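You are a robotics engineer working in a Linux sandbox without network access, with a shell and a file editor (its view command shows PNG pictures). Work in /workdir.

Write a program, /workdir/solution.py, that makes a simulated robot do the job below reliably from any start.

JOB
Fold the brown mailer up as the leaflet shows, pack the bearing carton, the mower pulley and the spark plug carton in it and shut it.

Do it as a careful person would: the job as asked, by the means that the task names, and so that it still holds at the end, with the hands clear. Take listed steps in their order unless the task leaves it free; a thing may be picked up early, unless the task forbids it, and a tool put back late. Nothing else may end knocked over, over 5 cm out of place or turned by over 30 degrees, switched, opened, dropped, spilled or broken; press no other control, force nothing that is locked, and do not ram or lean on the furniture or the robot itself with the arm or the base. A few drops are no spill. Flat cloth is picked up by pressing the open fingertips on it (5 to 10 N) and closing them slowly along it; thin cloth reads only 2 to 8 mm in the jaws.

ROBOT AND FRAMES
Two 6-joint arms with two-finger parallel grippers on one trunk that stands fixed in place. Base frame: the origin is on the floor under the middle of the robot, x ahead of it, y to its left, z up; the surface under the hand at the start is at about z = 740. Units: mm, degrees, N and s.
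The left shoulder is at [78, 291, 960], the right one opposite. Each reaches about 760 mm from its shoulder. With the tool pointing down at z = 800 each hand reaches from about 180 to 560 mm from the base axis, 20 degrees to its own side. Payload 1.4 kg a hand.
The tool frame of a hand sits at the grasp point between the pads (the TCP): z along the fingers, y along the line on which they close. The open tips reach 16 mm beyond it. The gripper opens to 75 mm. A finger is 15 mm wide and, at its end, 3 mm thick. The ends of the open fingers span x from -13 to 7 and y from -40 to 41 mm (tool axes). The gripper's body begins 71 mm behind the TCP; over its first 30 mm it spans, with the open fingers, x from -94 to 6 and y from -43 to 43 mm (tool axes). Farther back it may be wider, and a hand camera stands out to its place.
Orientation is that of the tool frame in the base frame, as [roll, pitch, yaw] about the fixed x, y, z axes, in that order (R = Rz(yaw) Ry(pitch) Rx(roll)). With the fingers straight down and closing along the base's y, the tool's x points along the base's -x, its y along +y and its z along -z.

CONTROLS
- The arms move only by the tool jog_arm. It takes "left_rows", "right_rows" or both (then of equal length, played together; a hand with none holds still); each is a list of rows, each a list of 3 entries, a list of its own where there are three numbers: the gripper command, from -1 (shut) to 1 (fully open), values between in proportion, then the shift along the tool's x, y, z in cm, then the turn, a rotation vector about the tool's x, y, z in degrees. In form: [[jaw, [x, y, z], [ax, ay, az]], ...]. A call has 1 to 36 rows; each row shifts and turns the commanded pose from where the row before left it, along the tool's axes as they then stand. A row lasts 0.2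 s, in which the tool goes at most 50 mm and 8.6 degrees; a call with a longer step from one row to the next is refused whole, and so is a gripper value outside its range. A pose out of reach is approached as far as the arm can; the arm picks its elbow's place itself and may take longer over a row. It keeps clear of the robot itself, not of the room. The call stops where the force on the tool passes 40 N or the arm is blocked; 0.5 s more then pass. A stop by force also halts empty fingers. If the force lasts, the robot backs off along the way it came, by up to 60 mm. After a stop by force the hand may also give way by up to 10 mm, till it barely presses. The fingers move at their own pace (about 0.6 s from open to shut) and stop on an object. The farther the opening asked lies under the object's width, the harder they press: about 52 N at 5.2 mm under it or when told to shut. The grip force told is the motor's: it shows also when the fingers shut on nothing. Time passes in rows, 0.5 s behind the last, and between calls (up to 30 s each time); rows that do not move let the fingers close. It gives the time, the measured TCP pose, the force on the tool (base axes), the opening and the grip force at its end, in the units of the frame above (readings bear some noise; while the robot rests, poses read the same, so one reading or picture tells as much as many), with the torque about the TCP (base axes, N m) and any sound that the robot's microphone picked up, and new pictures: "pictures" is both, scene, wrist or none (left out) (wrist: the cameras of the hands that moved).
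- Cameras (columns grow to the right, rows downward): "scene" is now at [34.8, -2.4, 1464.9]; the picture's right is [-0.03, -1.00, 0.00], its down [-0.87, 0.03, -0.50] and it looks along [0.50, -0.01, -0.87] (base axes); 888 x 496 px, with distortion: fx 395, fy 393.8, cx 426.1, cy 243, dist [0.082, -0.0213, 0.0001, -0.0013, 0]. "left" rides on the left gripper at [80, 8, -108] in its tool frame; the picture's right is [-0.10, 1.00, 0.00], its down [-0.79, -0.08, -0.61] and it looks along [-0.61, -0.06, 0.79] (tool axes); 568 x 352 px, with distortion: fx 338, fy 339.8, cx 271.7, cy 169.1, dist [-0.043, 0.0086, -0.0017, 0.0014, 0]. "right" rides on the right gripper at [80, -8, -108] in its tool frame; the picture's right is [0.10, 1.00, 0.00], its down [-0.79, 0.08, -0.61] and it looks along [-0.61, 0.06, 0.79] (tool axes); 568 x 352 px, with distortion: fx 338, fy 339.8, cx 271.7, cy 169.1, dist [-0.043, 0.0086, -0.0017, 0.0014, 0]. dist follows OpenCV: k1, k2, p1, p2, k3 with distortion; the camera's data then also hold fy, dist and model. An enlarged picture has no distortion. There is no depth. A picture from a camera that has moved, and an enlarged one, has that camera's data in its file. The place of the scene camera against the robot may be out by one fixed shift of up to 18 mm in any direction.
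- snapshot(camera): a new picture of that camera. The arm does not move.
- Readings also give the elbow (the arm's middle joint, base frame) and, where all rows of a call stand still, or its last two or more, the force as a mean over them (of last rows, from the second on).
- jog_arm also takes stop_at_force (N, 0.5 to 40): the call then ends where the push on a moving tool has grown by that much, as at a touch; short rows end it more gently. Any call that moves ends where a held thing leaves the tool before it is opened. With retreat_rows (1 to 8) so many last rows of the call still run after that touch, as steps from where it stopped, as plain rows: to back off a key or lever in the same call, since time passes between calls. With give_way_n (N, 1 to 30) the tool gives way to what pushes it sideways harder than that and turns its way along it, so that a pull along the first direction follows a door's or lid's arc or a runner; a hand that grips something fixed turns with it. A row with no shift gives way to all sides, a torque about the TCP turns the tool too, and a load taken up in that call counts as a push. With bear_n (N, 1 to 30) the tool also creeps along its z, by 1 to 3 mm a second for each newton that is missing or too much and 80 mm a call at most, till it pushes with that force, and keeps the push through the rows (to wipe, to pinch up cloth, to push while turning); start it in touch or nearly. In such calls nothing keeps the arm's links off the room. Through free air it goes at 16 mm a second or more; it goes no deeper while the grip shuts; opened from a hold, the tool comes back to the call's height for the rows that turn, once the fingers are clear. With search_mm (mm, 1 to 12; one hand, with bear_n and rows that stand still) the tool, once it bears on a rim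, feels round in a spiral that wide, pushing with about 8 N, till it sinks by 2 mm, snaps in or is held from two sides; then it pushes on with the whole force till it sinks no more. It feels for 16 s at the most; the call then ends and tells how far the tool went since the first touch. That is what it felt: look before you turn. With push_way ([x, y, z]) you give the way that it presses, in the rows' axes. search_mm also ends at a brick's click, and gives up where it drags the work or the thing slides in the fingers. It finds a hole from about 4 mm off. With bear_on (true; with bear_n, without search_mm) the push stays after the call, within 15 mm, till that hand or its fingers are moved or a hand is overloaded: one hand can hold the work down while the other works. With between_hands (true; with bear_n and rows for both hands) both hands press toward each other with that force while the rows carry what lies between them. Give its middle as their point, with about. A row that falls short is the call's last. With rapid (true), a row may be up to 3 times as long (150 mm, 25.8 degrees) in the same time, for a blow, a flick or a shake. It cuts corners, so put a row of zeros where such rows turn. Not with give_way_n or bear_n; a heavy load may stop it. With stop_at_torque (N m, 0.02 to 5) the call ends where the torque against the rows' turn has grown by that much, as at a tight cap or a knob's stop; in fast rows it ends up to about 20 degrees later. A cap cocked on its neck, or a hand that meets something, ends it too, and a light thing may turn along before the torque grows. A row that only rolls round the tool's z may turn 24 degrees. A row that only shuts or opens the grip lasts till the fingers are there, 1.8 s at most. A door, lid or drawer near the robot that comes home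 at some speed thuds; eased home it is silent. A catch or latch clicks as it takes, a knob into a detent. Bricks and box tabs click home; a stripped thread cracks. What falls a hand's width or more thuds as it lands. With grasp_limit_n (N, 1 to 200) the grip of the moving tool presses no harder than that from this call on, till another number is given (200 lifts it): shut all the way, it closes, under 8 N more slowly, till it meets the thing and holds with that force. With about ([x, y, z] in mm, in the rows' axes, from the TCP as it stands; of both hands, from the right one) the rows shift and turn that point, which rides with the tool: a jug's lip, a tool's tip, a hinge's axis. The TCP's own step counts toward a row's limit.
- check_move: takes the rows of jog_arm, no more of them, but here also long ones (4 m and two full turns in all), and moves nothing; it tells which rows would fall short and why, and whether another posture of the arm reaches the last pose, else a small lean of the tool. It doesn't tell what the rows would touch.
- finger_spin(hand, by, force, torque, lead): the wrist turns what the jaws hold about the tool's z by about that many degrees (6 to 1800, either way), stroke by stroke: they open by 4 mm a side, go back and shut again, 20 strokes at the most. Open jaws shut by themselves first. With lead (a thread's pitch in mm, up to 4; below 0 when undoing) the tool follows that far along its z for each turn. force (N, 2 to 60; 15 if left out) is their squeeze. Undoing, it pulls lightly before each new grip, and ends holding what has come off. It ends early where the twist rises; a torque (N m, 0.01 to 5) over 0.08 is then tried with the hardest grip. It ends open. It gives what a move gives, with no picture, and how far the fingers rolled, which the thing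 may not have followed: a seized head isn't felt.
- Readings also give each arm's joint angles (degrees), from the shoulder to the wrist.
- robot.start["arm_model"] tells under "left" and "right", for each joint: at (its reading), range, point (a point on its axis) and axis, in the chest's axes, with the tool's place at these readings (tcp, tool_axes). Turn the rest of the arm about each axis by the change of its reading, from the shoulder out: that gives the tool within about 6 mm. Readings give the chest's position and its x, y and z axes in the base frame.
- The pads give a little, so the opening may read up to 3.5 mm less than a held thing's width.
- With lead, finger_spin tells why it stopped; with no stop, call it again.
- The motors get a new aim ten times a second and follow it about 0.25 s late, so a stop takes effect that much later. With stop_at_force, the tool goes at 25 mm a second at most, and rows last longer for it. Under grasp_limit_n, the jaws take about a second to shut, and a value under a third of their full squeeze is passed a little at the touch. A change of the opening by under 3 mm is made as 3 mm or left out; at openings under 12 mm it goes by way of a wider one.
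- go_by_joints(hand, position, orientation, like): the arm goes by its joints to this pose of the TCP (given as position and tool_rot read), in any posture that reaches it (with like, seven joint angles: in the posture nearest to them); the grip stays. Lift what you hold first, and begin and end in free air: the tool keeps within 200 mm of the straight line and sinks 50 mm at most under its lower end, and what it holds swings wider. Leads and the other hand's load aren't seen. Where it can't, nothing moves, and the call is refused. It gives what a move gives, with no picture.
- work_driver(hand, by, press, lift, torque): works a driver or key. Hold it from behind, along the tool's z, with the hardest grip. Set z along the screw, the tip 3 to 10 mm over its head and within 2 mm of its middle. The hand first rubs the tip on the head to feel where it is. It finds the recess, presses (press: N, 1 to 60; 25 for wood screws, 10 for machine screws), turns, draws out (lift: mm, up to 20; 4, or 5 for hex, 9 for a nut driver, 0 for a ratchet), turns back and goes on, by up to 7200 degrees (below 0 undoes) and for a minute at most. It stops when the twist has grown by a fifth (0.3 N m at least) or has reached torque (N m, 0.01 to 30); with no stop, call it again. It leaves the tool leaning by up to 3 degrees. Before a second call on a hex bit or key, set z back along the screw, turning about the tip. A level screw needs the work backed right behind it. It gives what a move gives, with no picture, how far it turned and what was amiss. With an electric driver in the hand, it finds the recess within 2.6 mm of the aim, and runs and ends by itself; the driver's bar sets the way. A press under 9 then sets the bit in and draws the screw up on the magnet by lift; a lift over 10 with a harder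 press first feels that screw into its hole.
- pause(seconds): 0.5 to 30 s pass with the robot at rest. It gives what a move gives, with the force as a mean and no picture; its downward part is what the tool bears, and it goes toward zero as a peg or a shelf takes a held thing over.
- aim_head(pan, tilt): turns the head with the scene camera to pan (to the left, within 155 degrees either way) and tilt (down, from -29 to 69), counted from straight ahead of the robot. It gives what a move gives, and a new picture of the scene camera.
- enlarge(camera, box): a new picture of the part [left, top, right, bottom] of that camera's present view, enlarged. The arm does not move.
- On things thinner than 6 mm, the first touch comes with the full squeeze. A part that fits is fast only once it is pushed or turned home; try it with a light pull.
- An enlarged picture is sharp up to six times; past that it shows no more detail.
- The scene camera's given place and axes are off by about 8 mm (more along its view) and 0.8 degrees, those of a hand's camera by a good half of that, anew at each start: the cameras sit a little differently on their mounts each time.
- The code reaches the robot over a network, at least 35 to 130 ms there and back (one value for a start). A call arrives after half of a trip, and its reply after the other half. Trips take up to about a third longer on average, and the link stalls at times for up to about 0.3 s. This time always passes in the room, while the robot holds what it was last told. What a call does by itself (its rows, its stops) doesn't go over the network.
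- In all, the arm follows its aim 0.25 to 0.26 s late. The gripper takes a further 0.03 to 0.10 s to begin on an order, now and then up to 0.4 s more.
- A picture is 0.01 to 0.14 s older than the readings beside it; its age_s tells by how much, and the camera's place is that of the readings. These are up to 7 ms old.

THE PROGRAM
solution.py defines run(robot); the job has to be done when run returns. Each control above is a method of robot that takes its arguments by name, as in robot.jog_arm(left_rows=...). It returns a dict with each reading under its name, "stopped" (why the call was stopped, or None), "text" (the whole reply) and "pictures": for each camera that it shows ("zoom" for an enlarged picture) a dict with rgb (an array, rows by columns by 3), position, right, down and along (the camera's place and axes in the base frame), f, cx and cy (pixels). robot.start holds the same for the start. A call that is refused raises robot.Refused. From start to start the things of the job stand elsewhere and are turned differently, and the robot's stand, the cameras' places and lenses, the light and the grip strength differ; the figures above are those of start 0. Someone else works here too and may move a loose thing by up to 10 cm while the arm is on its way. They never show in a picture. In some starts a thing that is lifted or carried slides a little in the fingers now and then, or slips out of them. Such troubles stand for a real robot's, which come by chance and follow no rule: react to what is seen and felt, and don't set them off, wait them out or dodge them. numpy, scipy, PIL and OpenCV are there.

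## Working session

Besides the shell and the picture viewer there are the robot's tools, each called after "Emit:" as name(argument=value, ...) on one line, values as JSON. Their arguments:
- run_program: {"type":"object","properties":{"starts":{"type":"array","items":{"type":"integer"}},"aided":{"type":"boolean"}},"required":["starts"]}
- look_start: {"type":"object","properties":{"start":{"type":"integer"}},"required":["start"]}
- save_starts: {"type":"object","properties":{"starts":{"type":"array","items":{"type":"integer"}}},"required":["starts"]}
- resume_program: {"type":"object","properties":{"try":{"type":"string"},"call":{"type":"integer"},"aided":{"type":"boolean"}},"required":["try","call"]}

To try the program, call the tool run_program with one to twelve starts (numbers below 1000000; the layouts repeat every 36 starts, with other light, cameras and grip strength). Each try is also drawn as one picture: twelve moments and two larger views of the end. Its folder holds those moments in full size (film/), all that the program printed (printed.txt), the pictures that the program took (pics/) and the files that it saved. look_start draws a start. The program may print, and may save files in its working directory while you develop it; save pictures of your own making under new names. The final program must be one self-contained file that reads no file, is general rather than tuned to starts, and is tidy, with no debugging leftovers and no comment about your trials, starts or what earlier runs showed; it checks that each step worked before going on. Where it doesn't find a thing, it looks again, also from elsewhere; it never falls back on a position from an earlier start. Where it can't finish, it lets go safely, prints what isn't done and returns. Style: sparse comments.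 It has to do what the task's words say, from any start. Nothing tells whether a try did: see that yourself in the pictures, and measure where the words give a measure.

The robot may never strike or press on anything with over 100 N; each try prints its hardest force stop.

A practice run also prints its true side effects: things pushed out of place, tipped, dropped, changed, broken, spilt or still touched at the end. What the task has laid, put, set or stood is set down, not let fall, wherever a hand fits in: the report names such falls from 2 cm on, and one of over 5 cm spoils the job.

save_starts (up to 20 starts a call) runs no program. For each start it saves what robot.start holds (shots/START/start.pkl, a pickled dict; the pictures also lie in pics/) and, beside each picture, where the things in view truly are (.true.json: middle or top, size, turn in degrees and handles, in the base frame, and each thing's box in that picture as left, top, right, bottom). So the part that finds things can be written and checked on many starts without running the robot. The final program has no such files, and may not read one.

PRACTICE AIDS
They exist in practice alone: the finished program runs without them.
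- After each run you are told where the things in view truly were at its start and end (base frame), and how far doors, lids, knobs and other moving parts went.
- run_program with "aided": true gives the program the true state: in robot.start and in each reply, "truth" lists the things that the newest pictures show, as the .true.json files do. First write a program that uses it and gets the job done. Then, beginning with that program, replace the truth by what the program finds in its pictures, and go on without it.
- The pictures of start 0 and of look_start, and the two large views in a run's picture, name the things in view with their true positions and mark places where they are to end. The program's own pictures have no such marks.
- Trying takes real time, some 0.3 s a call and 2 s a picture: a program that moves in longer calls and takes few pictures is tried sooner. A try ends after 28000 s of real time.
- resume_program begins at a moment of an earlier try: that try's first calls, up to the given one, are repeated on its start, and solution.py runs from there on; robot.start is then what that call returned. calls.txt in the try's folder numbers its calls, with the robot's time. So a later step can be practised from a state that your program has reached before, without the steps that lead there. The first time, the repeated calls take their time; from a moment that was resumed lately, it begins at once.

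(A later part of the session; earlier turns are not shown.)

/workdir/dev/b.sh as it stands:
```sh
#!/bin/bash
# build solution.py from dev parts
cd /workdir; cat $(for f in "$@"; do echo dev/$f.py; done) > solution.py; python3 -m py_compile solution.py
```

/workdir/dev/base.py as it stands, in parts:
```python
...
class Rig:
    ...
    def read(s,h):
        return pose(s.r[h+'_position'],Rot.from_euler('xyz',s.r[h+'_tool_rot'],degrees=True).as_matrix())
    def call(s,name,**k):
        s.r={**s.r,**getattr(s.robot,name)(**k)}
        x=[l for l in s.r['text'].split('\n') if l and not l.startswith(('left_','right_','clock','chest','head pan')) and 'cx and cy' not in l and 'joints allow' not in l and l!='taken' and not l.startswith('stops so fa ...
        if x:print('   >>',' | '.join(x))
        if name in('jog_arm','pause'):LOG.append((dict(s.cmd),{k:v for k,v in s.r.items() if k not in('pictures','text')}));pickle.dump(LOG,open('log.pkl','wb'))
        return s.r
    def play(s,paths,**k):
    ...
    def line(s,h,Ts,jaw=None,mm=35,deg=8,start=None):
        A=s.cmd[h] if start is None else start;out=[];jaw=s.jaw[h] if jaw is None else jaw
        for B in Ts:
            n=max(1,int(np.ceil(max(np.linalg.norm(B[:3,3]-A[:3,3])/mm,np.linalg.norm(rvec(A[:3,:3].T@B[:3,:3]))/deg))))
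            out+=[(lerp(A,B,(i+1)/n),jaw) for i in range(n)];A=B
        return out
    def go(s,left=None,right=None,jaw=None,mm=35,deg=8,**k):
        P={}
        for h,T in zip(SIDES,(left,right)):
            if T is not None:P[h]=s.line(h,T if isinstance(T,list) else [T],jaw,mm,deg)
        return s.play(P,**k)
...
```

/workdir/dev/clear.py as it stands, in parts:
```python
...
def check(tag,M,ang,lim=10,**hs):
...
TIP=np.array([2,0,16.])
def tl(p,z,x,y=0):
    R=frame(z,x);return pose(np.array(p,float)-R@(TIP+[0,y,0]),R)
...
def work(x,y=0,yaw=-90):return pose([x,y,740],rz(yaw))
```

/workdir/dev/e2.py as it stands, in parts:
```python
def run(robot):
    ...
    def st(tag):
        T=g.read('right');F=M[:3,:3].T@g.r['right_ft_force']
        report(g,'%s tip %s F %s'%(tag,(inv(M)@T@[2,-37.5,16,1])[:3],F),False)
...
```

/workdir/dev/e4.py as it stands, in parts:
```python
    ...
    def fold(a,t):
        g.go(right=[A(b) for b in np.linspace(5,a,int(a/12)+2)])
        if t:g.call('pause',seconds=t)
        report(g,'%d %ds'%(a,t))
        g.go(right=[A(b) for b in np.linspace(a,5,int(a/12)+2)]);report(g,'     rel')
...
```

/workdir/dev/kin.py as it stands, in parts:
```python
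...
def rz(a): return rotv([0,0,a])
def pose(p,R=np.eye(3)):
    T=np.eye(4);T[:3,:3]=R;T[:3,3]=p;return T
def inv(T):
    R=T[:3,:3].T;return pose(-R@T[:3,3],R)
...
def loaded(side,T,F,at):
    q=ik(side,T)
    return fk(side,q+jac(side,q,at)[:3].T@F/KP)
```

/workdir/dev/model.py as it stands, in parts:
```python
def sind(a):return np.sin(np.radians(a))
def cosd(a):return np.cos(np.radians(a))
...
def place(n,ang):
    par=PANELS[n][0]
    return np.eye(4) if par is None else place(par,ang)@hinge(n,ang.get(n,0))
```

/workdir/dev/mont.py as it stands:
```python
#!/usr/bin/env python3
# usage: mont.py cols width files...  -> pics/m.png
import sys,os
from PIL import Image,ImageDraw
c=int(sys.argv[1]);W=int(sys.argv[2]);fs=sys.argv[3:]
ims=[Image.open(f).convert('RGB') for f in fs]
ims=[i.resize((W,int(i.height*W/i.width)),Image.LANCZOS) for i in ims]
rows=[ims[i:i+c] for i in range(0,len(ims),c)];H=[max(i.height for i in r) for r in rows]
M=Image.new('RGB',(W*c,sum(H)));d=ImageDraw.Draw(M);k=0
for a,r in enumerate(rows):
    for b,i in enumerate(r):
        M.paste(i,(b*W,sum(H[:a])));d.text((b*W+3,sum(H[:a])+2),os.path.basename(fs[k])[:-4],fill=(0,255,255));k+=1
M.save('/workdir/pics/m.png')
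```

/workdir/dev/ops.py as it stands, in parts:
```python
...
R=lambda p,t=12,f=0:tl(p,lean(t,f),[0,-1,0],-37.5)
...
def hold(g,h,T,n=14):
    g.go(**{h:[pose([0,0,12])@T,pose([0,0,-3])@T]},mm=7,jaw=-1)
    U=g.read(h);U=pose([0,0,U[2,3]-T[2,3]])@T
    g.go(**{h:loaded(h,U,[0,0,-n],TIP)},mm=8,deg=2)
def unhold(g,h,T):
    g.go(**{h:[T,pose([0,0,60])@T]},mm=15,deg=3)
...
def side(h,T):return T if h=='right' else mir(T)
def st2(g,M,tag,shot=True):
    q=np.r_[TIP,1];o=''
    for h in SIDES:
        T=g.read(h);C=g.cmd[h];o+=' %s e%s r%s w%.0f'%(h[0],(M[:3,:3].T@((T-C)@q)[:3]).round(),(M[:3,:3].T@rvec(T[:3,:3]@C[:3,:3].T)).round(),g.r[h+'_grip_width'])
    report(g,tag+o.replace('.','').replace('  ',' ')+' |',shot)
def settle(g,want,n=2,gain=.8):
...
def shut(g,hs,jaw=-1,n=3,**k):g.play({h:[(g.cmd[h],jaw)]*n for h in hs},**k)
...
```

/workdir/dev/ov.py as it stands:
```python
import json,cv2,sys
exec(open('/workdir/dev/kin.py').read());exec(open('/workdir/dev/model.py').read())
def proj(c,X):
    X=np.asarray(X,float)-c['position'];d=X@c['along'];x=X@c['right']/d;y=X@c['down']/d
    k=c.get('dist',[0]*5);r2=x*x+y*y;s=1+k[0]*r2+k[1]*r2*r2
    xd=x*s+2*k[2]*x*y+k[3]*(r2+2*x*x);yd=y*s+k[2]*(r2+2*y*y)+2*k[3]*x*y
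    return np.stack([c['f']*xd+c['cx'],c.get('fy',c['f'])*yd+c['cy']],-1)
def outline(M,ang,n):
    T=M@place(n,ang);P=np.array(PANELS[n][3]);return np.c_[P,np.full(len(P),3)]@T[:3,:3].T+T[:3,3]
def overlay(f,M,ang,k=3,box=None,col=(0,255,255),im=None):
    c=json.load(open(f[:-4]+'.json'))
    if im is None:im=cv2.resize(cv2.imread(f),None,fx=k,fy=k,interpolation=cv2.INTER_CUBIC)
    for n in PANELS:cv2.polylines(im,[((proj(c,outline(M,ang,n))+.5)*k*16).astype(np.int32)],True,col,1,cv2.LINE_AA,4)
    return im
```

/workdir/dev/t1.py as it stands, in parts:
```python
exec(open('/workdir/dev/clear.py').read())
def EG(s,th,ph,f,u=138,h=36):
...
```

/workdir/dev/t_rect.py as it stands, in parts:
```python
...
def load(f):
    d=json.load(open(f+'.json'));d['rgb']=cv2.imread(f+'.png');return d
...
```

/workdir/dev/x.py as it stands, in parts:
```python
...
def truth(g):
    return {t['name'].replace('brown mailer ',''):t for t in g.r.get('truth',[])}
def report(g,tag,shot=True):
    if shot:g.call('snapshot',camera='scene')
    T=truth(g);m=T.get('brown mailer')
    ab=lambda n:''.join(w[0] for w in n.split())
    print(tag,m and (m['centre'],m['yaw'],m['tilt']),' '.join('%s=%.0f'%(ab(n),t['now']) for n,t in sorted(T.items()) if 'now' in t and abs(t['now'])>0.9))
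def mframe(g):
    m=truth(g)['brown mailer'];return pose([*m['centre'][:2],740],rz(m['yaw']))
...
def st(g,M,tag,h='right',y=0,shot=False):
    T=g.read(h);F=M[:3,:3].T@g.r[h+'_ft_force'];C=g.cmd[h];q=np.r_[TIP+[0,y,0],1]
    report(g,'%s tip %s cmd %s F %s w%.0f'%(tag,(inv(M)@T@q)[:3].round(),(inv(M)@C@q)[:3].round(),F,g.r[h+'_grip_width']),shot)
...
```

View /workdir/pics/m.png

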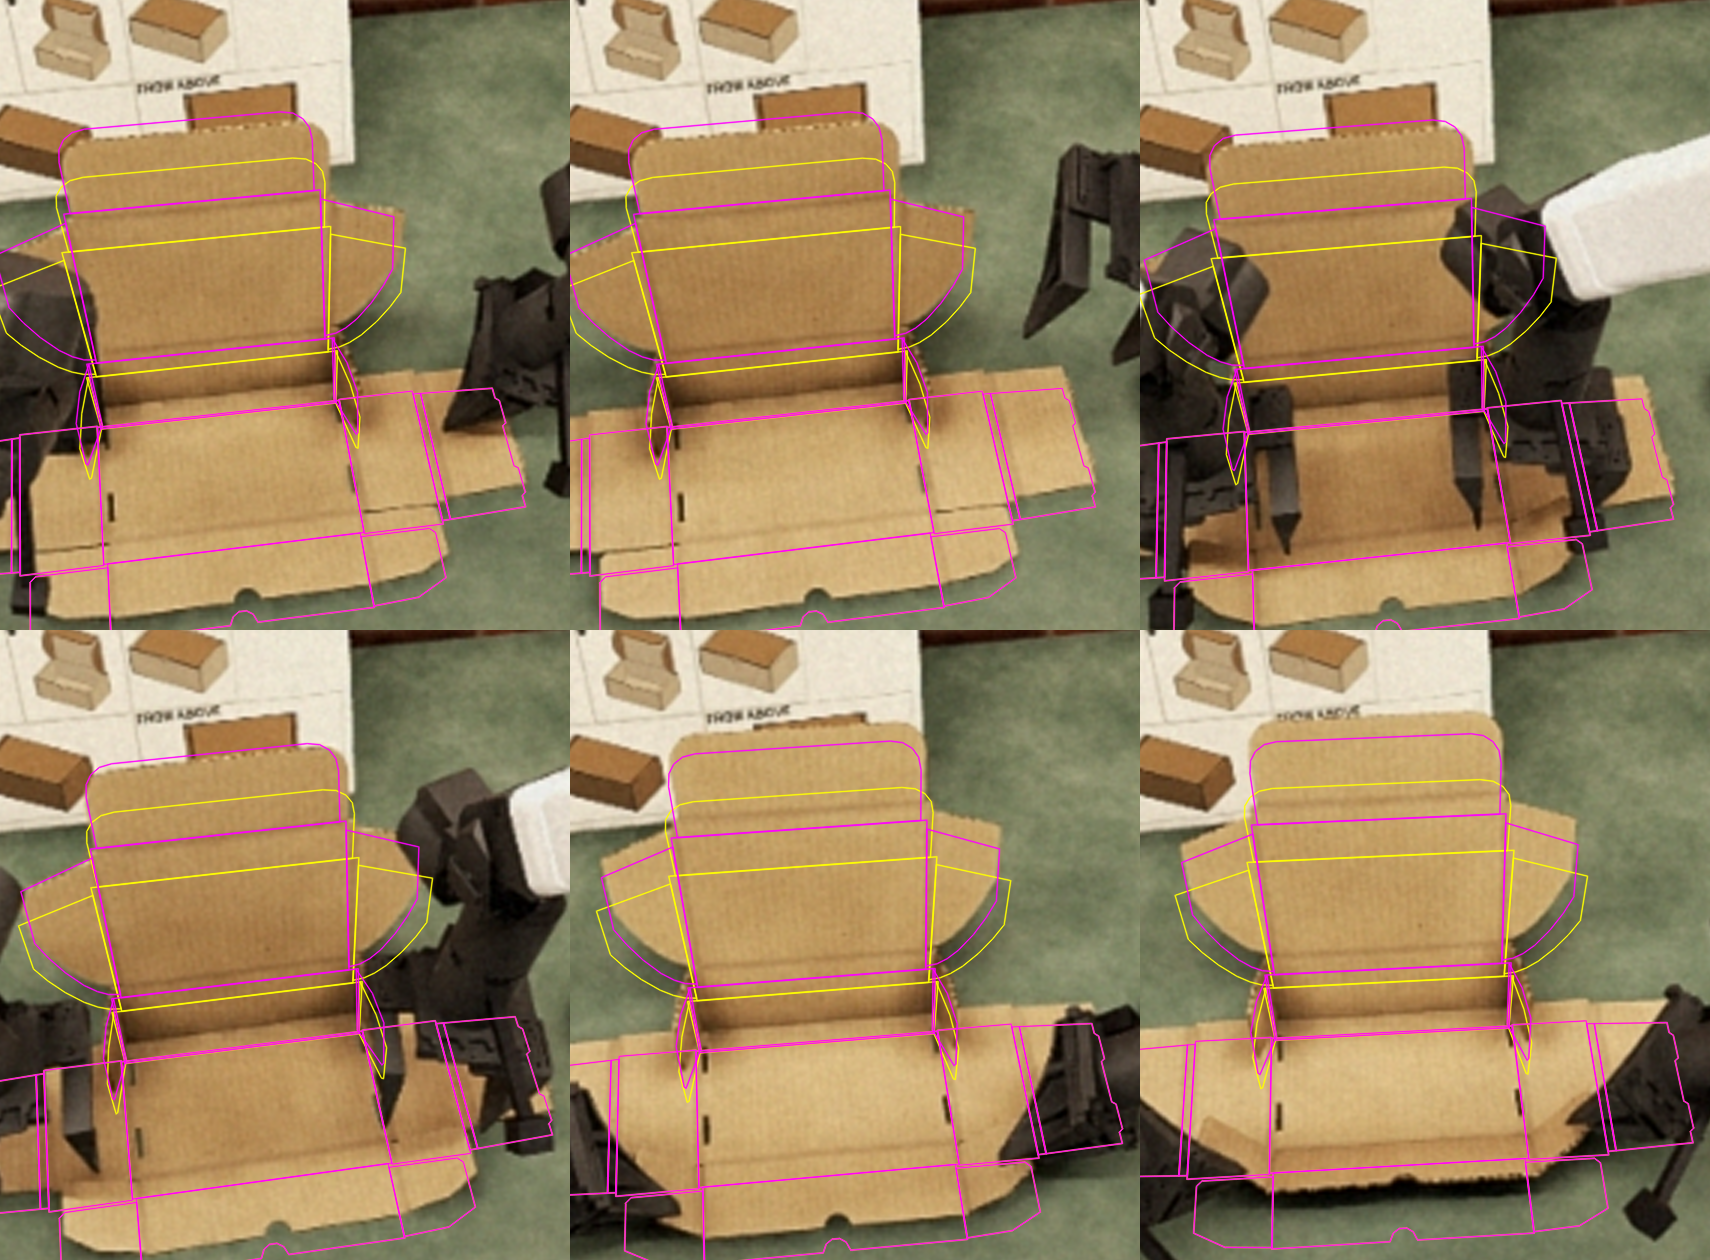

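```bash
cd /workdir; python3 - <<'E'
exec(open('/workdir/dev/clear.py').read())
import pickle
np.set_printoptions(precision=1,suppress=True,linewidth=200)
L=pickle.load(open('runs/032_start7/log.pkl','rb'))
for c,r in L:
    if 184<r['clock']<222:
        m=r['truth'][0];M=pose([*m['centre'][:2],740],rz(m['yaw']))
        hs={h:(inv(M)@pose(r[h+'_position'],Rot.from_euler('xyz',r[h+'_tool_rot'],degrees=True).as_matrix()),r[h+'_grip_width']/37.5-1) for h in('left','right')}
        t={x['name'].replace('brown mailer ',''):x.get('now') for x in r['truth'] if 'now' in x and abs(x['now'])>3}
        print(r['clock'],m['centre'],m['tilt'],r['left_ft_force'],r['right_ft_force'],r['left_grip_width'],r['right_grip_width'],t)
        check('   ',M,dict(back=82,bearL=80,bearR=80),lim=25,**hs)
E
```

```text
184.8 [425.0, 0.0, 744.0] 1 [0.3, 0.2, -0.6] [0.1, 0.0, -1.4] 26.0 0.0 {'right back ear': 82.2, 'left back ear': 79.0, 'right lid wing': -10.1}
    L m39  | R m60  | arms 272
186.6 [425.0, 0.0, 744.0] 1 [-4.3, -0.8, -1.2] [0.0, 0.1, -0.6] 74.8 75.0 {'right lid wing': -10.1, 'left back ear': 79.0, 'right back ear': 82.2}
    L m50  | R m50  | arms 338
187.4 [425.0, 0.0, 744.0] 1 [-1.5, -1.0, -0.7] [-0.5, 1.1, -1.9] 74.8 75.0 {'right lid wing': -10.1, 'left back ear': 79.0, 'right back ear': 82.2}
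    L m50  | R m49  | arms 339
188.2 [425.0, 0.0, 744.0] 1 [-1.4, -0.7, -1.6] [1.2, 0.0, -0.2] 74.8 75.0 {'right lid wing': -10.1, 'left back ear': 79.0, 'right back ear': 82.2}
    L m50  | R m50  | arms 339
190.0 [425.0, 0.0, 744.0] 1 [0.8, 1.0, 1.3] [-1.2, -1.1, 1.8] 74.8 75.0 {'left back ear': 79.0, 'right back ear': 82.2}
    L m57 f+/table 22 | R m58 f-/table 19 | arms 198
190.8 [425.0, 0.0, 744.0] 1 [0.1, 0.7, 1.9] [-0.1, 0.0, -0.1] 74.8 75.0 {'left back ear': 79.0, 'right back ear': 82.2}
    L m56 f+/table 19 | R m58 f-/table 19 | arms 197
196.2 [417.0, -5.0, 741.0] 0 [-0.1, 5.7, 1.8] [-0.4, -4.9, 3.0] 75.0 75.0 {'left front ear': 44.0, 'right front ear': 45.8, 'left outer wall': 5.1, 'left back ear': 78.9, 'right back ear': 82.1}
    L m50  | R m47  | arms 108
198.9 [420.0, -22.0, 741.0] 0 [-0.5, -0.7, -2.3] [-0.2, -0.4, -1.0] 74.8 75.0 {'right front ear': 19.6, 'left front ear': 19.0, 'right back ear': 82.0, 'left back ear': 78.7}
    L m51  | R m49  | arms 197
200.3 [420.0, -22.0, 741.0] 0 [0.7, -0.3, 1.0] [0.6, 0.4, 1.8] 74.8 75.0 {'left front ear': 19.0, 'right front ear': 19.6, 'left back ear': 78.7, 'right back ear': 82.0}
    L m44  | R m49  | arms 261
203.5 [420.0, -23.0, 749.0] 7 [4.5, 0.7, -3.0] [2.1, -0.8, -1.0] 74.8 75.0 {'left front ear': 28.1, 'right front ear': 26.0, 'left back ear': 78.7, 'right back ear': 82.0}
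    L m30 f+/table 16 | R m36 f-/table 20 | arms 162
205.5 [418.0, -17.0, 747.0] 5 [0.5, -0.1, 1.2] [-1.7, 0.0, 1.8] 11.1 11.3 {'left front ear': 34.6, 'right front ear': 24.9, 'left back ear': 78.6, 'right back ear': 81.9}
    L m29 f+/table 14, f-/table 24 | R m37 f-/table 19 | arms 248
206.3 [417.0, -15.0, 747.0] 5 [0.7, -0.9, -0.7] [0.1, -0.2, 0.9] 11.1 11.3 {'left front ear': 34.5, 'right front ear': 22.2, 'right back ear': 81.9, 'left back ear': 78.6}
    L m29 f+/table 14, f-/table 24 | R m37 f-/table 17 | arms 250
207.1 [417.0, -15.0, 748.0] 5 [0.8, -1.8, -2.2] [-1.1, 0.3, 0.8] 11.1 11.3 {'left front ear': 34.1, 'right front ear': 22.2, 'right back ear': 81.9, 'left back ear': 78.6}
    L m29 f+/table 16 | R m37 f-/table 17 | arms 250
213.2 [425.0, -23.0, 744.0] 1 [1.2, -2.1, -0.2] [-0.6, 1.0, 1.3] 2.2 2.9 {'left front ear': 41.0, 'right front ear': 37.8, 'right back ear': 81.7, 'left back ear': 78.4}
    L m29 f+/table 20, f-/table 24 | R m37 f-/table 23 | arms 253
215.8 [432.0, -27.0, 745.0] 2 [-3.9, -1.6, 4.5] [-3.5, 1.5, 2.0] 2.1 2.9 {'left front ear': 39.6, 'right front ear': 40.1, 'right back ear': 81.7, 'front wall': 37.1, 'left back ear': 78.4}
    L m36  | R m35 body/table 19 | arms 253
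217.2 [434.0, -27.0, 745.0] 3 [0.2, -0.9, 1.1] [-2.2, 0.2, 0.8] 11.3 3.2 {'left front ear': 25.7, 'right front ear': 41.8, 'right back ear': 81.7, 'front wall': 33.9, 'left back ear': 78.4}
    L m36 body/table 25 | R m35 body/table 19 | arms 250
219.6 [434.0, -27.0, 745.0] 3 [0.8, 0.7, 0.4] [-1.9, 0.3, 1.3] 11.1 3.4 {'right front ear': 41.2, 'left front ear': 23.6, 'right back ear': 81.7, 'front wall': 33.3, 'left back ear': 78.4}
    L m23  | R m35 body/table 19 | arms 251
221.2 [434.0, -26.0, 745.0] 2 [0.1, -0.3, 0.0] [-1.2, 0.2, 1.0] 2.1 3.4 {'right front ear': 40.7, 'left front ear': 37.6, 'right back ear': 81.7, 'front wall': 33.8, 'left back ear': 78.4}
    L m23  | R m35 body/table 19 | arms 251
```

```bash
cd /workdir
cat > dev/e10.py <<'E'
def up(z):return pose([0,0,z])
def Q(u,w,t,o=0,v=0,f=25):
    return tl([u,v,w],lean(t,f),[0,-1,0],-o/2)
def reset_back(g,h,th0,dwell):
    M=mframe(g);E=lambda th:M@side(h,EG(1,th,84,42))
    g.go(**{h:[up(40)@E(th0)@pose([0,0,-55]),E(th0)@pose([0,0,-45])]},jaw=-.1);settle(g,{h:E(th0)@pose([0,0,-45])})
    g.go(**{h:E(th0)},mm=12);shut(g,[h],n=4);report(g,'pinched')
    g.go(**{h:[E(a) for a in np.linspace(th0,94,8)]+[loaded(h,E(96),[0,0,-6],TIP)]},mm=8,deg=4,pictures='both');report(g,'pushed')
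    g.call('pause',seconds=dwell)
    g.go(**{h:E(90)},mm=8,deg=4);shut(g,[h],-.1);report(g,'opened',0)
    g.go(**{h:[E(86)@pose([0,0,-55]),up(50)@E(86)@pose([0,0,-55])]},mm=15);report(g,'free',0)
def roll(g,h):
    o='left' if h=='right' else 'right';M=mframe(g)
    S=lambda T:M@side(h,T)
    H=lambda w:S(tl([-10,-10,w],lean(-22,20),[0,-1,0]))
    g.play({o:g.line(o,[H(130),H(30)],-1),h:g.line(h,[S(R([265,0,120],12,10)),S(R([263,0,20],12,10))],1)})
    settle(g,{o:H(30),h:S(R([263,0,20],12,10))})
    hold(g,o,H(3),22);report(g,'held');M=mframe(g)
    V=lambda fu,fw:M[:3,:3]@[fu if h=='right' else -fu,0,fw]
    sg=-1 if h=='right' else 1
    def P(a):
        r=np.interp(a,[0,70,90],[68,66,56]);N=np.interp(a,[0,50,75],[5,5,1]);Ft=np.interp(a,[0,25],[1,4.5])
        return loaded(h,S(R([179+r*cosd(a),0,-1+r*sind(a)],12,10)),V(-N*cosd(a)-Ft*sind(a),-N*sind(a)+Ft*cosd(a)),TIP+[0,sg*37.5,0])
    g.go(**{h:[S(R([260,0,-3],12,10)),loaded(h,S(R([247,0,-2],12,10)),V(-5,0),TIP)]+[P(a) for a in range(0,101,5)]},mm=7,pictures='scene');report(g,'lift',0)
    g.go(**{h:[S(R([200,0,50],12,10)),S(R([255,0,45],12,10)),S(R([265,0,90],12,10))]},mm=12);report(g,'set')
    g.go(**{h:[S(Q(275,60,58)),S(Q(265,11,58))]},jaw=-1,mm=20);settle(g,{h:S(Q(265,11,58))})
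    A=lambda a,r,t=58,F=4:loaded(h,S(Q(108.2+r*cosd(a)+3*sind(a),1.5+r*sind(a)-3*cosd(a),t)),V(-F*sind(a),F*cosd(a)),TIP)
    g.go(**{h:[S(Q(200,10,58)),A(7,76),A(15,70),A(25,60),A(35,52)]},mm=8,pictures='both');report(g,'35',0)
    g.go(**{h:[A(a,np.interp(a,[35,70],[52,44]),58,5) for a in range(40,71,5)]},mm=8,pictures='both');report(g,'70',0)
    g.go(**{h:[A(a,44,58,6) for a in range(75,91,5)]},mm=8,pictures='both');st(g,M,'90',h)
    def K(w,t,k,fw=0,fu=6):return loaded(h,S(Q(111,w,t,k)),V(-fu,-fw),TIP+[0,sg*k/2,0]),k/37.5-1
    g.play({h:[K(46,58,k) for k in np.linspace(5,68,12)]},pictures='both');report(g,'open',0)
    g.play({h:[K(*x) for x in np.linspace((46,58,68,0),(48,28,56,5),10)]},pictures='both');st(g,M,'t28',h)
    g.play({h:[K(*x) for x in np.linspace((48,28,56,5),(46,0,44,5),10)]},pictures='both');st(g,M,'t0',h)
    g.play({h:[K(*x) for x in np.linspace((46,0,44,5),(28,0,34,4),8)]},pictures='both');st(g,M,'k34',h)
    g.play({h:[K(*x) for x in np.linspace((28,0,34,4),(24,0,9,0,2),8)]+[(K(24,0,9,0,2)[0],-1)]*3},pictures='both');st(g,M,'shut',h)
    g.play({h:[(S(Q(118,24,0,26)),26/37.5-1)]*3+g.line(h,[S(Q(118,110,0,26))],26/37.5-1,15,start=S(Q(118,24,0,26)))},pictures='both');report(g,'out',0)
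    unhold(g,o,H(3));report(g,'done')
def run(robot):
    g=Rig(robot);report(g,'start')
    reset_back(g,'right',68,20)
    roll(g,'right')
E
cat > dev/t4.py <<'E'
exec(open('/workdir/dev/clear.py').read())
def lean(t,f=0):return [-sind(t)*cosd(f),sind(f),-cosd(t)*cosd(f)]
def EG(s,th,ph,f,y=0,u=139,h=38):
    n='bear' if s>0 else 'fear';ang={'back' if s>0 else 'front':th,n+'R':ph}
    return place(n+'R',ang)@tl([u,s*(66.5+h),1.5],[-cosd(f),-s*sind(f),0],[s*sind(f),-cosd(f),0],y)
def Q(u,w,t,o=0,v=0,f=25):return tl([u,v,w],lean(t,f),[0,-1,0],-o/2)
M=work(403,-3,-93);A=dict(front=85,fearL=82,fearR=82,bearL=80,bearR=82)
for th in (68,94):check('ear %d'%th,M,{**A,'back':th},right=(EG(1,th,84,42),-.1))
H=tl([-10,-10,3],lean(-22,20),[0,-1,0])
for w,t,k in((46,58,68),(48,28,56),(46,0,44),(24,0,9)):check('roll %d'%t,M,{**A,'back':90,'outerR':90,'innerR':170},right=(Q(111,w,t,k),k/37.5-1),left=(H,-1))
E
python3 dev/t4.py; dev/b.sh kin model base x ops e10
```

```text
ear 68 R m66 
ear 94 R m36 
roll 58 R m32 f-/fearR 0, f-/bearR 0, f-/outerR -0, f-/innerR 5 | L m61 f+/table 0, f-/table 1 | arms 74
roll 28 R m44 f-/fearR -1, f-/bearR 1, f-/outerR 0, f-/innerR 5 | L m61 f+/table 0, f-/table 1 | arms 64
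roll 0 R m61 f-/fearR 1, f-/bearR -0, f-/outerR 1, f-/topR 1, f-/innerR 1 | L m61 f+/table 0, f-/table 1 | arms 41
roll 0 R m57 f+/fearR 8, f+/bearR 9, f+/outerR 5, f+/topR 5, f+/innerR -1, f-/fearR -1, f-/bearR -1, f-/outerR 1, f-/topR 1, f-/innerR 1 | L m61 f+/table 0, f-/table 1 | arms 59
```

Emit:
resume_program(try="runs/032_start7", call=126, aided=true)

```text
start 7: the program crashed; ended at 460 s after 31 calls; force stops 0; side effects: spares box right side is still touched; spares box right inner is still touched; picture: runs/033_start7/film.png
truly, at the start (base frame, mm): brown mailer middle [367.0, -46.0, 741.0], turned -90.0 degrees; bearing carton middle [418.0, 270.0, 748.0], turned 34.0 degrees; brown mailer inside top [371.0, -46.0, 743.0], turned -90.0 degrees; mower pulley middle [452.0, -342.0, 748.0], turned -23.0 degrees; spark plug carton middle [492.0, 403.0, 749.0], turned -170.0 degrees; brown mailer left inner wall middle [368.0, 169.0, 741.0], turned to 0.0 degrees (shut 90.0, open 0.0); brown mailer right front ear middle [268.0, -180.0, 741.0], turned to -0.0 degrees (shut 90.0, open 0.0); brown mailer right outer wall middle [367.0, -188.0, 741.0], turned to 0.0 degrees (shut 90.0, open 0.0); brown mailer front wall middle [268.0, -45.0, 741.0], turned to 0.0 degrees (shut 90.0, open 0.0); brown mailer left wall top middle [368.0, 133.0, 741.0], turned to 0.0 degrees (shut 90.0, open 0.0); brown mailer right wall top middle [366.0, -225.0, 741.0], turned to 0.0 degrees (shut 90.0, open 0.0); brown mailer left outer wall middle [368.0, 96.0, 741.0], turned to 0.0 degrees (shut 90.0, open 0.0); brown mailer left front ear middle [269.0, 90.0, 741.0], turned to -0.0 degrees (shut 90.0, open 0.0); brown mailer right inner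 wall middle [366.0, -261.0, 741.0], turned to 0.0 degrees (shut 90.0, open 0.0); brown mailer right back ear middle [465.0, -181.0, 741.0], turned to 0.0 degrees (shut 90.0, open 0.0); brown mailer back wall middle [467.0, -46.0, 741.0], turned to -0.0 degrees (shut 90.0, open 0.0)
truly, at the end (base frame, mm): brown mailer middle [435.0, 9.0, 742.0], turned -102.0 degrees; bearing carton middle [426.0, 300.0, 748.0], turned 32.0 degrees; brown mailer inside top [439.0, 8.0, 743.0], turned -102.0 degrees; mower pulley middle [452.0, -342.0, 748.0], turned -23.0 degrees; spark plug carton middle [492.0, 403.0, 749.0], turned -170.0 degrees; brown mailer right inner wall middle [418.0, -72.0, 791.0], turned to 103.4 degrees (shut 90.0, open 0.0); brown mailer right wall top middle [413.0, -96.0, 812.0], turned to 33.6 degrees (shut 90.0, open 0.0); brown mailer right outer wall middle [413.0, -97.0, 776.0], turned to 89.3 degrees (shut 90.0, open 0.0); brown mailer right front ear middle [373.0, -85.0, 779.0], turned to 89.5 degrees (shut 90.0, open 0.0); brown mailer right back ear middle [457.0, -102.0, 780.0], turned to 89.8 degrees (shut 90.0, open 0.0); brown mailer front wall middle [365.0, 24.0, 775.0], turned to 81.2 degrees (shut 90.0, open 0.0); brown mailer back wall middle [507.0, -6.0, 775.0], turned to 78.1 degrees (shut 90.0, open 0.0); brown mailer left front ear middle [416.0, 125.0, 778.0], turned to 82.1 degrees (shut 90.0, open 0.0); brown mailer left back ear middle [501.0, 109.0, 779.0], turned to 78.1 degrees (shut 90.0, open 0.0); brown mailer left outer wall middle [464.0, 148.0, 742.0], turned to 0.2 degrees (shut 90.0, open 0.0); brown mailer right lid wing middle [507.0, -130.0, 872.0], turned to -10.0 degrees (shut 90.0, open 0.0)
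truly, parts that move: brown mailer left inner wall turns from 90 (shut) to 0 (open) degrees: 0 at the start, 0 to 1.7 on the way, 0.7 at the end; brown mailer right front ear turns from 90 (shut) to 0 (open) degrees: -0 at the start, -11.6 to 139.5 on the way, 89.5 at the end; brown mailer right outer wall turns from 90 (shut) to 0 (open) degrees: 0 at the start, -10.4 to 91.8 on the way, 89.3 at the end; brown mailer front wall turns from 90 (shut) to 0 (open) degrees: 0 at the start, -0.2 to 141.6 on the way, 81.2 at the end; brown mailer left wall top turns from 90 (shut) to 0 (open) degrees: 0 at the start, 0 to 2.9 on the way, 0.8 at the end; brown mailer right wall top turns from 90 (shut) to 0 (open) degrees: 0 at the start, -0.2 to 69.3 on the way, 33.6 at the end; brown mailer left outer wall turns from 90 (shut) to 0 (open) degrees: 0 at the start, -0.2 to 5.1 on the way, 0.2 at the end; brown mailer left front ear turns from 90 (shut) to 0 (open) degrees: -0 at the start, -6.4 to 138.3 on the way, 82.1 at the end
([429.0, 1.0, 741.0], -104.0, 0) bw=82 fw=85 lfe=82 rbe=78 rfe=81 rlw=-10
free ([429.0, 1.0, 741.0], -104.0, 0) bw=82 fw=85 lfe=82 rbe=78 rfe=81 rlw=-10
held ([429.0, 1.0, 741.0], -104.0, 0) bw=82 fw=85 lbe=78 lfe=82 rbe=78 rfe=81
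lift ([429.0, 1.0, 741.0], -104.0, 0) bw=80 fw=85 lbe=78 lfe=82 rbe=78 rfe=81 riw=33 rlw=-10 row=8 rwt=69
set ([429.0, 1.0, 741.0], -104.0, 0) bw=80 fw=85 lbe=78 lfe=82 rbe=77 rfe=81 riw=14 rlw=-10 row=1 rwt=33
35 ([435.0, 10.0, 741.0], -102.0, 0) bw=79 fw=84 lbe=78 lfe=82 rbe=77 rfe=81 riw=14 row=13 rwt=52
70 ([436.0, 12.0, 741.0], -101.0, 0) bw=76 fw=82 lbe=78 lfe=82 rbe=85 rfe=87 riw=14 rlw=-10 row=75 rwt=34
90 tip [100.  -2.  54.] cmd [97. -4. 59.] F [ 0.9 -1.3 -0.5] w0 ([436.0, 12.0, 741.0], -101.0, 0) bw=76 fw=82 lbe=78 lfe=82 rbe=89 rfe=89 riw=14 rlw=-10 row=87 rwt=34
open ([436.0, 12.0, 741.0], -101.0, 0) bw=76 fw=81 lbe=78 lfe=82 rbe=88 rfe=89 riw=15 rlw=-10 row=86 rwt=34
t28 tip [69. -4. 64.] cmd [ 67. -11.  64.] F [ 3.7  0.1 -0.4] w57 ([436.0, 12.0, 741.0], -101.0, 0) bw=77 fw=81 lbe=78 lfe=82 rbe=100 rfe=101 riw=30 rlw=-10 row=92 rwt=57
t0 tip [68. -4. 49.] cmd [49. -2. 47.] F [ 6.4 -3.3  5.8] w43 ([436.0, 12.0, 741.0], -101.0, 0) bw=77 fw=81 lbe=78 lfe=82 rbe=94 rfe=97 riw=89 rlw=-10 row=91 rwt=37
   >> stopped in row 8 (right hand): the held thing left the tool; the commanded pose is now the measured one
STOP stopped in row 8 (right hand): the held thing left the tool; the commanded pose is now the measured one
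k34 tip [79. -4. 49.] cmd [79. -4. 49.] F [-0.1  0.6  1.6] w35 ([434.0, 9.0, 742.0], -102.0, 0) bw=78 fw=81 lbe=78 lfe=82 rbe=90 rfe=90 riw=104 rlw=-10 row=89 rwt=33
Traceback (most recent call last):
  File "solution.py", line 255, in run
    roll(g,'right')
    ~~~~^^^^^^^^^^^
  File "solution.py", line 249, in roll
    g.play({h:[K(*x) for x in np.linspace((28,0,34,4),(24,0,9,0,2),8)]+[(K(24,0,9,0,2)[0],-1)]*3},pictures='both');st(g,M,'shut',h)
                              ~~~~~~~~~~~^^^^^^^^^^^^^^^^^^^^^^^^^^^^
ValueError: operands could not be broadcast together with shapes (5,) (4,)
```

```bash
cd /workdir; head -8 runs/033_start7/printed.txt | cut -c1-250; tail -n +127 runs/033_start7/calls.txt | tr '\n' ';'; ls runs/033_start7/pics | grep -v json | tr '\n' ' '
```

```text
start ([403.0, -3.0, 742.0], -93.0, 0) lbe=78 lfe=82 lwt=1 rbe=82 rfe=81 rlw=-10
pinched ([417.0, -2.0, 742.0], -100.0, 0) bw=68 fw=85 lfe=82 rbe=82 rfe=81 rlw=-10
pushed ([429.0, 1.0, 746.0], -104.0, 3) bw=92 fw=85 lfe=82 rbe=77 rfe=81 rlw=-10 row=3
opened ([429.0, 1.0, 741.0], -104.0, 0) bw=82 fw=85 lfe=82 rbe=78 rfe=81 rlw=-10
free ([429.0, 1.0, 741.0], -104.0, 0) bw=82 fw=85 lfe=82 rbe=78 rfe=81 rlw=-10
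held ([429.0, 1.0, 741.0], -104.0, 0) bw=82 fw=85 lbe=78 lfe=82 rbe=78 rfe=81
lift ([429.0, 1.0, 741.0], -104.0, 0) bw=80 fw=85 lbe=78 lfe=82 rbe=78 rfe=81 riw=33 rlw=-10 row=8 rwt=69
set ([429.0, 1.0, 741.0], -104.0, 0) bw=80 fw=85 lbe=78 lfe=82 rbe=77 rfe=81 riw=14 rlw=-10 row=1 rwt=33
127 380.1 s snapshot;128 381.9 s jog_arm;129 382.6 s jog_arm;130 383.4 s jog_arm;131 384.8 s jog_arm;132 386.4 s jog_arm;133 386.5 s snapshot;134 389.9 s jog_arm;135 390.0 s snapshot;136 410.7 s pause;137 412.7 s jog_arm;138 414.1 s jog_arm;139 416.2 s jog_arm;140 418.6 s jog_arm;141 419.4 s jog_arm;142 420.2 s jog_arm;143 422.0 s jog_arm;144 425.6 s jog_arm;145 425.6 s snapshot;146 433.3 s jog_arm;147 436.7 s jog_arm;148 436.7 s snapshot;149 439.3 s jog_arm;150 440.1 s jog_arm;151 444.7 s jog_arm;152 446.9 s jog_arm;153 448.4 s jog_arm;154 451.4 s jog_arm;155 454.0 s jog_arm;156 456.6 s jog_arm;157 459.6 s jog_arm;150_scene.png 151_scene.png 157_scene.png 158_right.png 158_scene.png 159_scene.png 170_scene.png 171_scene.png 173_scene.png 176_right.png 176_scene.png 177_right.png 177_scene.png 178_right.png 178_scene.png 179_right.png 179_scene.png 180_right.png 180_scene.png 181_right.png 181_scene.png 182_right.png 182_scene.png 
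```

```bash
cd /workdir
python3 dev/mont.py 3 568 runs/033_start7/pics/{178,179,180,181,182}_right.png runs/033_start7/film/11*.png
```

```text
(no output)
```

View /workdir/pics/m.png

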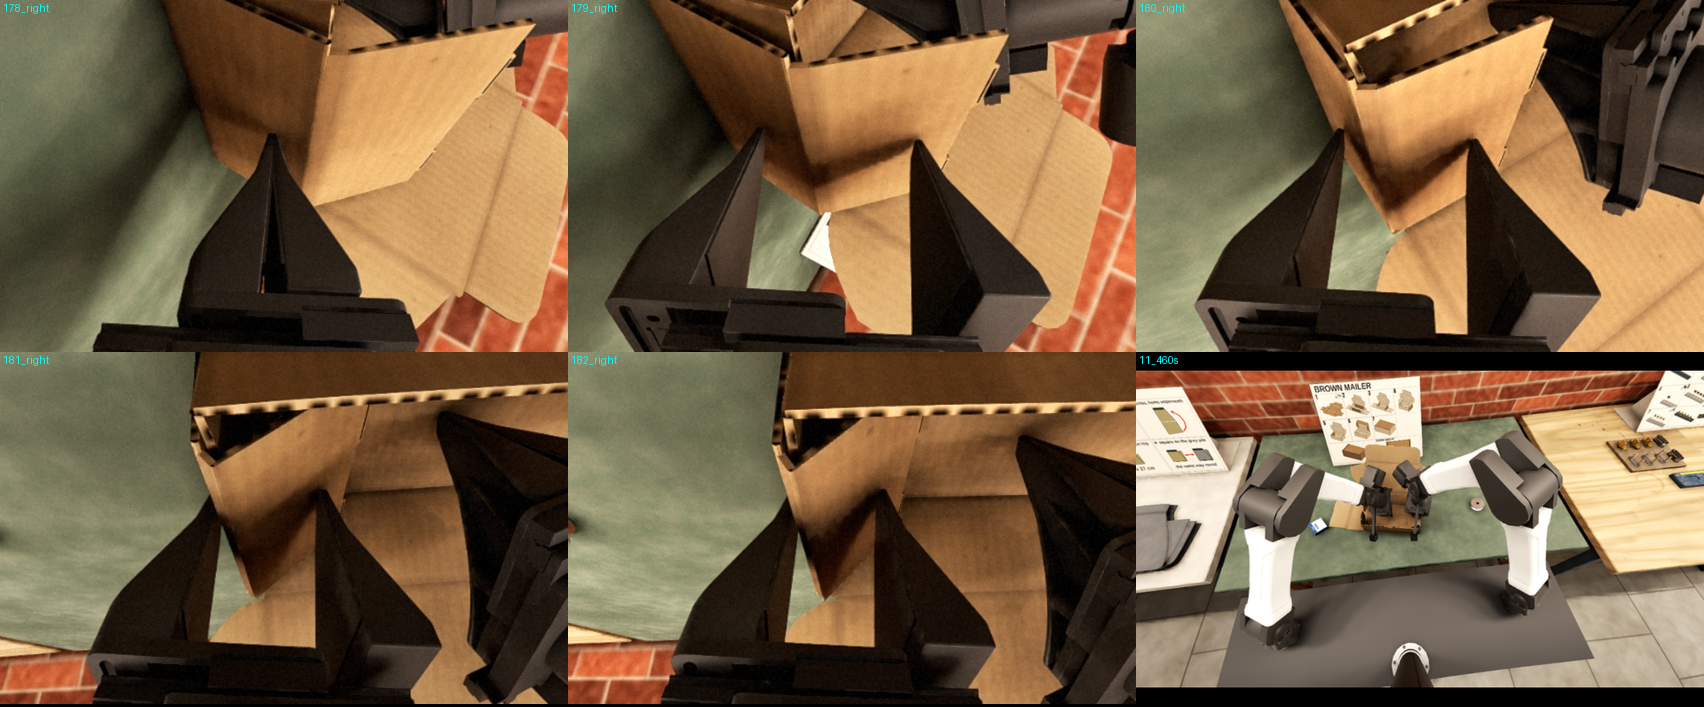

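```bash
cd /workdir; cat > dev/e11.py <<'E'
def run(robot):
    g=Rig(robot);report(g,'start');M=mframe(g);h='right';S=lambda T:M@side(h,T)
    g.go(right=S(Q(109,46,0,30)),jaw=-.2);st(g,M,'a',h)
    g.play({h:[(S(Q(109,46,0,max(k,9))),k/37.5-1) for k in (24,18,12,6)]+[(S(Q(109,46,0,9)),-1)]*2},pictures='both');st(g,M,'shut',h)
    g.play({h:[(S(Q(119,46,0,28)),28/37.5-1)]*3});st(g,M,'open',h)
    g.go(right=S(Q(119,20,0,28)),mm=8,pictures='both');st(g,M,'low',h)
    g.play({h:[(S(Q(109,20,0,9)),-1)]*3},pictures='both');st(g,M,'shut',h)
    g.play({h:[(S(Q(119,20,0,28)),28/37.5-1)]*3});st(g,M,'open',h)
    g.go(right=S(Q(119,110,0,28)),mm=12,pictures='both');st(g,M,'out',h)
E
sed -i '/^def run(robot):/,$d' dev/e10.py; dev/b.sh kin model base x ops e10 e11
```

```text
(no output)
```

Emit:
resume_program(try="runs/033_start7", call=157, aided=true)

```text
start 7: the program ran to its end; ended at 472 s after 8 calls; force stops 0; side effects: none; picture: runs/034_start7/film.png
truly, at the start (base frame, mm): brown mailer middle [367.0, -46.0, 741.0], turned -90.0 degrees; bearing carton middle [418.0, 270.0, 748.0], turned 34.0 degrees; brown mailer inside top [371.0, -46.0, 743.0], turned -90.0 degrees; mower pulley middle [452.0, -342.0, 748.0], turned -23.0 degrees; spark plug carton middle [492.0, 403.0, 749.0], turned -170.0 degrees; brown mailer left inner wall middle [368.0, 169.0, 741.0], turned to 0.0 degrees (shut 90.0, open 0.0); brown mailer right front ear middle [268.0, -180.0, 741.0], turned to -0.0 degrees (shut 90.0, open 0.0); brown mailer right outer wall middle [367.0, -188.0, 741.0], turned to 0.0 degrees (shut 90.0, open 0.0); brown mailer front wall middle [268.0, -45.0, 741.0], turned to 0.0 degrees (shut 90.0, open 0.0); brown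 mailer left wall top middle [368.0, 133.0, 741.0], turned to 0.0 degrees (shut 90.0, open 0.0); brown mailer right wall top middle [366.0, -225.0, 741.0], turned to 0.0 degrees (shut 90.0, open 0.0); brown mailer left outer wall middle [368.0, 96.0, 741.0], turned to 0.0 degrees (shut 90.0, open 0.0); brown mailer left front ear middle [269.0, 90.0, 741.0], turned to -0.0 degrees (shut 90.0, open 0.0); brown mailer right inner wall middle [366.0, -261.0, 741.0], turned to 0.0 degrees (shut 90.0, open 0.0); brown mailer right back ear middle [465.0, -181.0, 741.0], turned to 0.0 degrees (shut 90.0, open 0.0); brown mailer back wall middle [467.0, -46.0, 741.0], turned to -0.0 degrees (shut 90.0, open 0.0)
truly, at the end (base frame, mm): brown mailer middle [451.0, -1.0, 741.0], turned -107.0 degrees; bearing carton middle [426.0, 300.0, 748.0], turned 32.0 degrees; brown mailer inside top [455.0, -3.0, 743.0], turned -107.0 degrees; mower pulley middle [452.0, -342.0, 748.0], turned -23.0 degrees; brown mailer right inner wall middle [416.0, -118.0, 815.0], turned to 68.0 degrees (shut 90.0, open 0.0); brown mailer front wall middle [383.0, 19.0, 774.0], turned to 82.3 degrees (shut 90.0, open 0.0); brown mailer right wall top middle [408.0, -146.0, 797.0], turned to 34.1 degrees (shut 90.0, open 0.0); brown mailer right front ear middle [380.0, -94.0, 777.0], turned to 83.3 degrees (shut 90.0, open 0.0); brown mailer right outer wall middle [414.0, -126.0, 768.0], turned to 50.9 degrees (shut 90.0, open 0.0); brown mailer right back ear middle [460.0, -118.0, 778.0], turned to 82.3 degrees (shut 90.0, open 0.0); brown mailer back wall middle [520.0, -22.0, 775.0], turned to 81.1 degrees (shut 90.0, open 0.0); brown mailer left front ear middle [442.0, 115.0, 777.0],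 turned to 81.9 degrees (shut 90.0, open 0.0); brown mailer right lid wing middle [504.0, -144.0, 872.0], turned to -10.0 degrees (shut 90.0, open 0.0); brown mailer left back ear middle [523.0, 93.0, 778.0], turned to 78.0 degrees (shut 90.0, open 0.0); brown mailer left outer wall middle [491.0, 135.0, 742.0], turned to 0.5 degrees (shut 90.0, open 0.0); brown mailer lid middle [534.0, -26.0, 872.0], turned to -0.3 degrees (shut 90.0, open 0.0)
truly, parts that move: brown mailer left inner wall turns from 90 (shut) to 0 (open) degrees: 0 at the start, 0 to 0.8 on the way, 0.8 at the end; brown mailer right front ear turns from 90 (shut) to 0 (open) degrees: -0 at the start, -0 to 101.1 on the way, 83.3 at the end; brown mailer right outer wall turns from 90 (shut) to 0 (open) degrees: 0 at the start, 0 to 91.8 on the way, 50.9 at the end; brown mailer front wall turns from 90 (shut) to 0 (open) degrees: 0 at the start, 0 to 84.8 on the way, 82.3 at the end; brown mailer left wall top turns from 90 (shut) to 0 (open) degrees: 0 at the start, 0 to 1.2 on the way, 0.8 at the end; brown mailer right wall top turns from 90 (shut) to 0 (open) degrees: 0 at the start, -0.2 to 69.3 on the way, 34.1 at the end; brown mailer left outer wall turns from 90 (shut) to 0 (open) degrees: 0 at the start, 0 to 0.7 on the way, 0.5 at the end; brown mailer left front ear turns from 90 (shut) to 0 (open) degrees: -0 at the start, -0 to 82.4 on the way, 81.9 at the end
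start ([435.0, 9.0, 742.0], -102.0, 0) bw=78 fw=81 lbe=78 lfe=82 rbe=90 rfe=89 riw=103 rlw=-10 row=89 rwt=34
   >> stopped in row 1 (right hand): the held thing left the tool; the commanded pose is now the measured one
STOP stopped in row 1 (right hand): the held thing left the tool; the commanded pose is now the measured one
a tip [81. -0. 50.] cmd [81. -0. 50.] F [0.  0.3 0. ] w31 ([447.0, 17.0, 742.0], -102.0, 0) bw=79 fw=81 lbe=78 lfe=82 rbe=89 rfe=89 riw=105 rlw=-10 row=89 rwt=35
shut tip [91.  3. 50.] cmd [105.  -0.  46.] F [ 1.3 -2.  -0.1] w18 ([452.0, 11.0, 742.0], -103.0, 0) bw=80 fw=81 lbe=78 lfe=82 rbe=90 rfe=90 riw=116 rlw=-10 row=90 rwt=41
open tip [94.  3. 49.] cmd [105.  -0.  46.] F [-1.6 -0.7  0.6] w28 ([451.0, 6.0, 741.0], -103.0, 0) bw=80 fw=82 lbe=78 lfe=82 rbe=89 rfe=89 riw=101 rlw=-10 row=89 rwt=46
low tip [95.  7. 35.] cmd [105.  -0.  20.] F [ 1.  -0.1  5.4] w28 ([451.0, 4.0, 741.0], -102.0, 0) bw=81 fw=82 lbe=78 lfe=82 rbe=89 rfe=89 riw=106 rlw=-10 row=89 rwt=48
shut tip [101.   6.  34.] cmd [105.  -0.  20.] F [-1.6  2.2  7.5] w8 ([457.0, 4.0, 743.0], -105.0, 1) bw=82 fw=82 lbe=78 lfe=82 rbe=90 rfe=90 riw=124 rlw=-10 row=90 rwt=55
open tip [102.   5.  26.] cmd [105.  -0.  20.] F [ 0.8 -1.2  2.2] w28 ([453.0, -5.0, 741.0], -105.0, 0) bw=82 fw=82 lbe=78 lfe=82 rbe=90 rfe=90 riw=108 rlw=-10 row=89 rwt=51
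out tip [107.   1. 106.] cmd [105.  -0. 110.] F [ 0.1  0.1 -0.9] w28 ([451.0, -1.0, 741.0], -107.0, 0) bw=81 fw=82 lbe=78 lfe=82 rbe=82 rfe=83 riw=68 rlw=-10 row=51 rwt=34
```

```bash
cd /workdir; ls runs/034_start7/pics | grep -v json | tr '\n' ' '; tail -n +157 runs/034_start7/calls.txt | tr '\n' ';'; f=$(ls runs/034_start7/pics/*_right.png | tail -4); python3 dev/mont.py 2 852 $f
```

```text
186_right.png 186_scene.png 187_scene.png 189_right.png 189_scene.png 191_right.png 191_scene.png 192_right.png 192_scene.png 194_right.png 194_scene.png 157 459.6 s jog_arm;158 459.7 s snapshot;159 461.2 s jog_arm;160 463.3 s jog_arm;161 464.9 s jog_arm;162 466.3 s jog_arm;163 467.9 s jog_arm;164 469.8 s jog_arm;165 472.0 s jog_arm;
```

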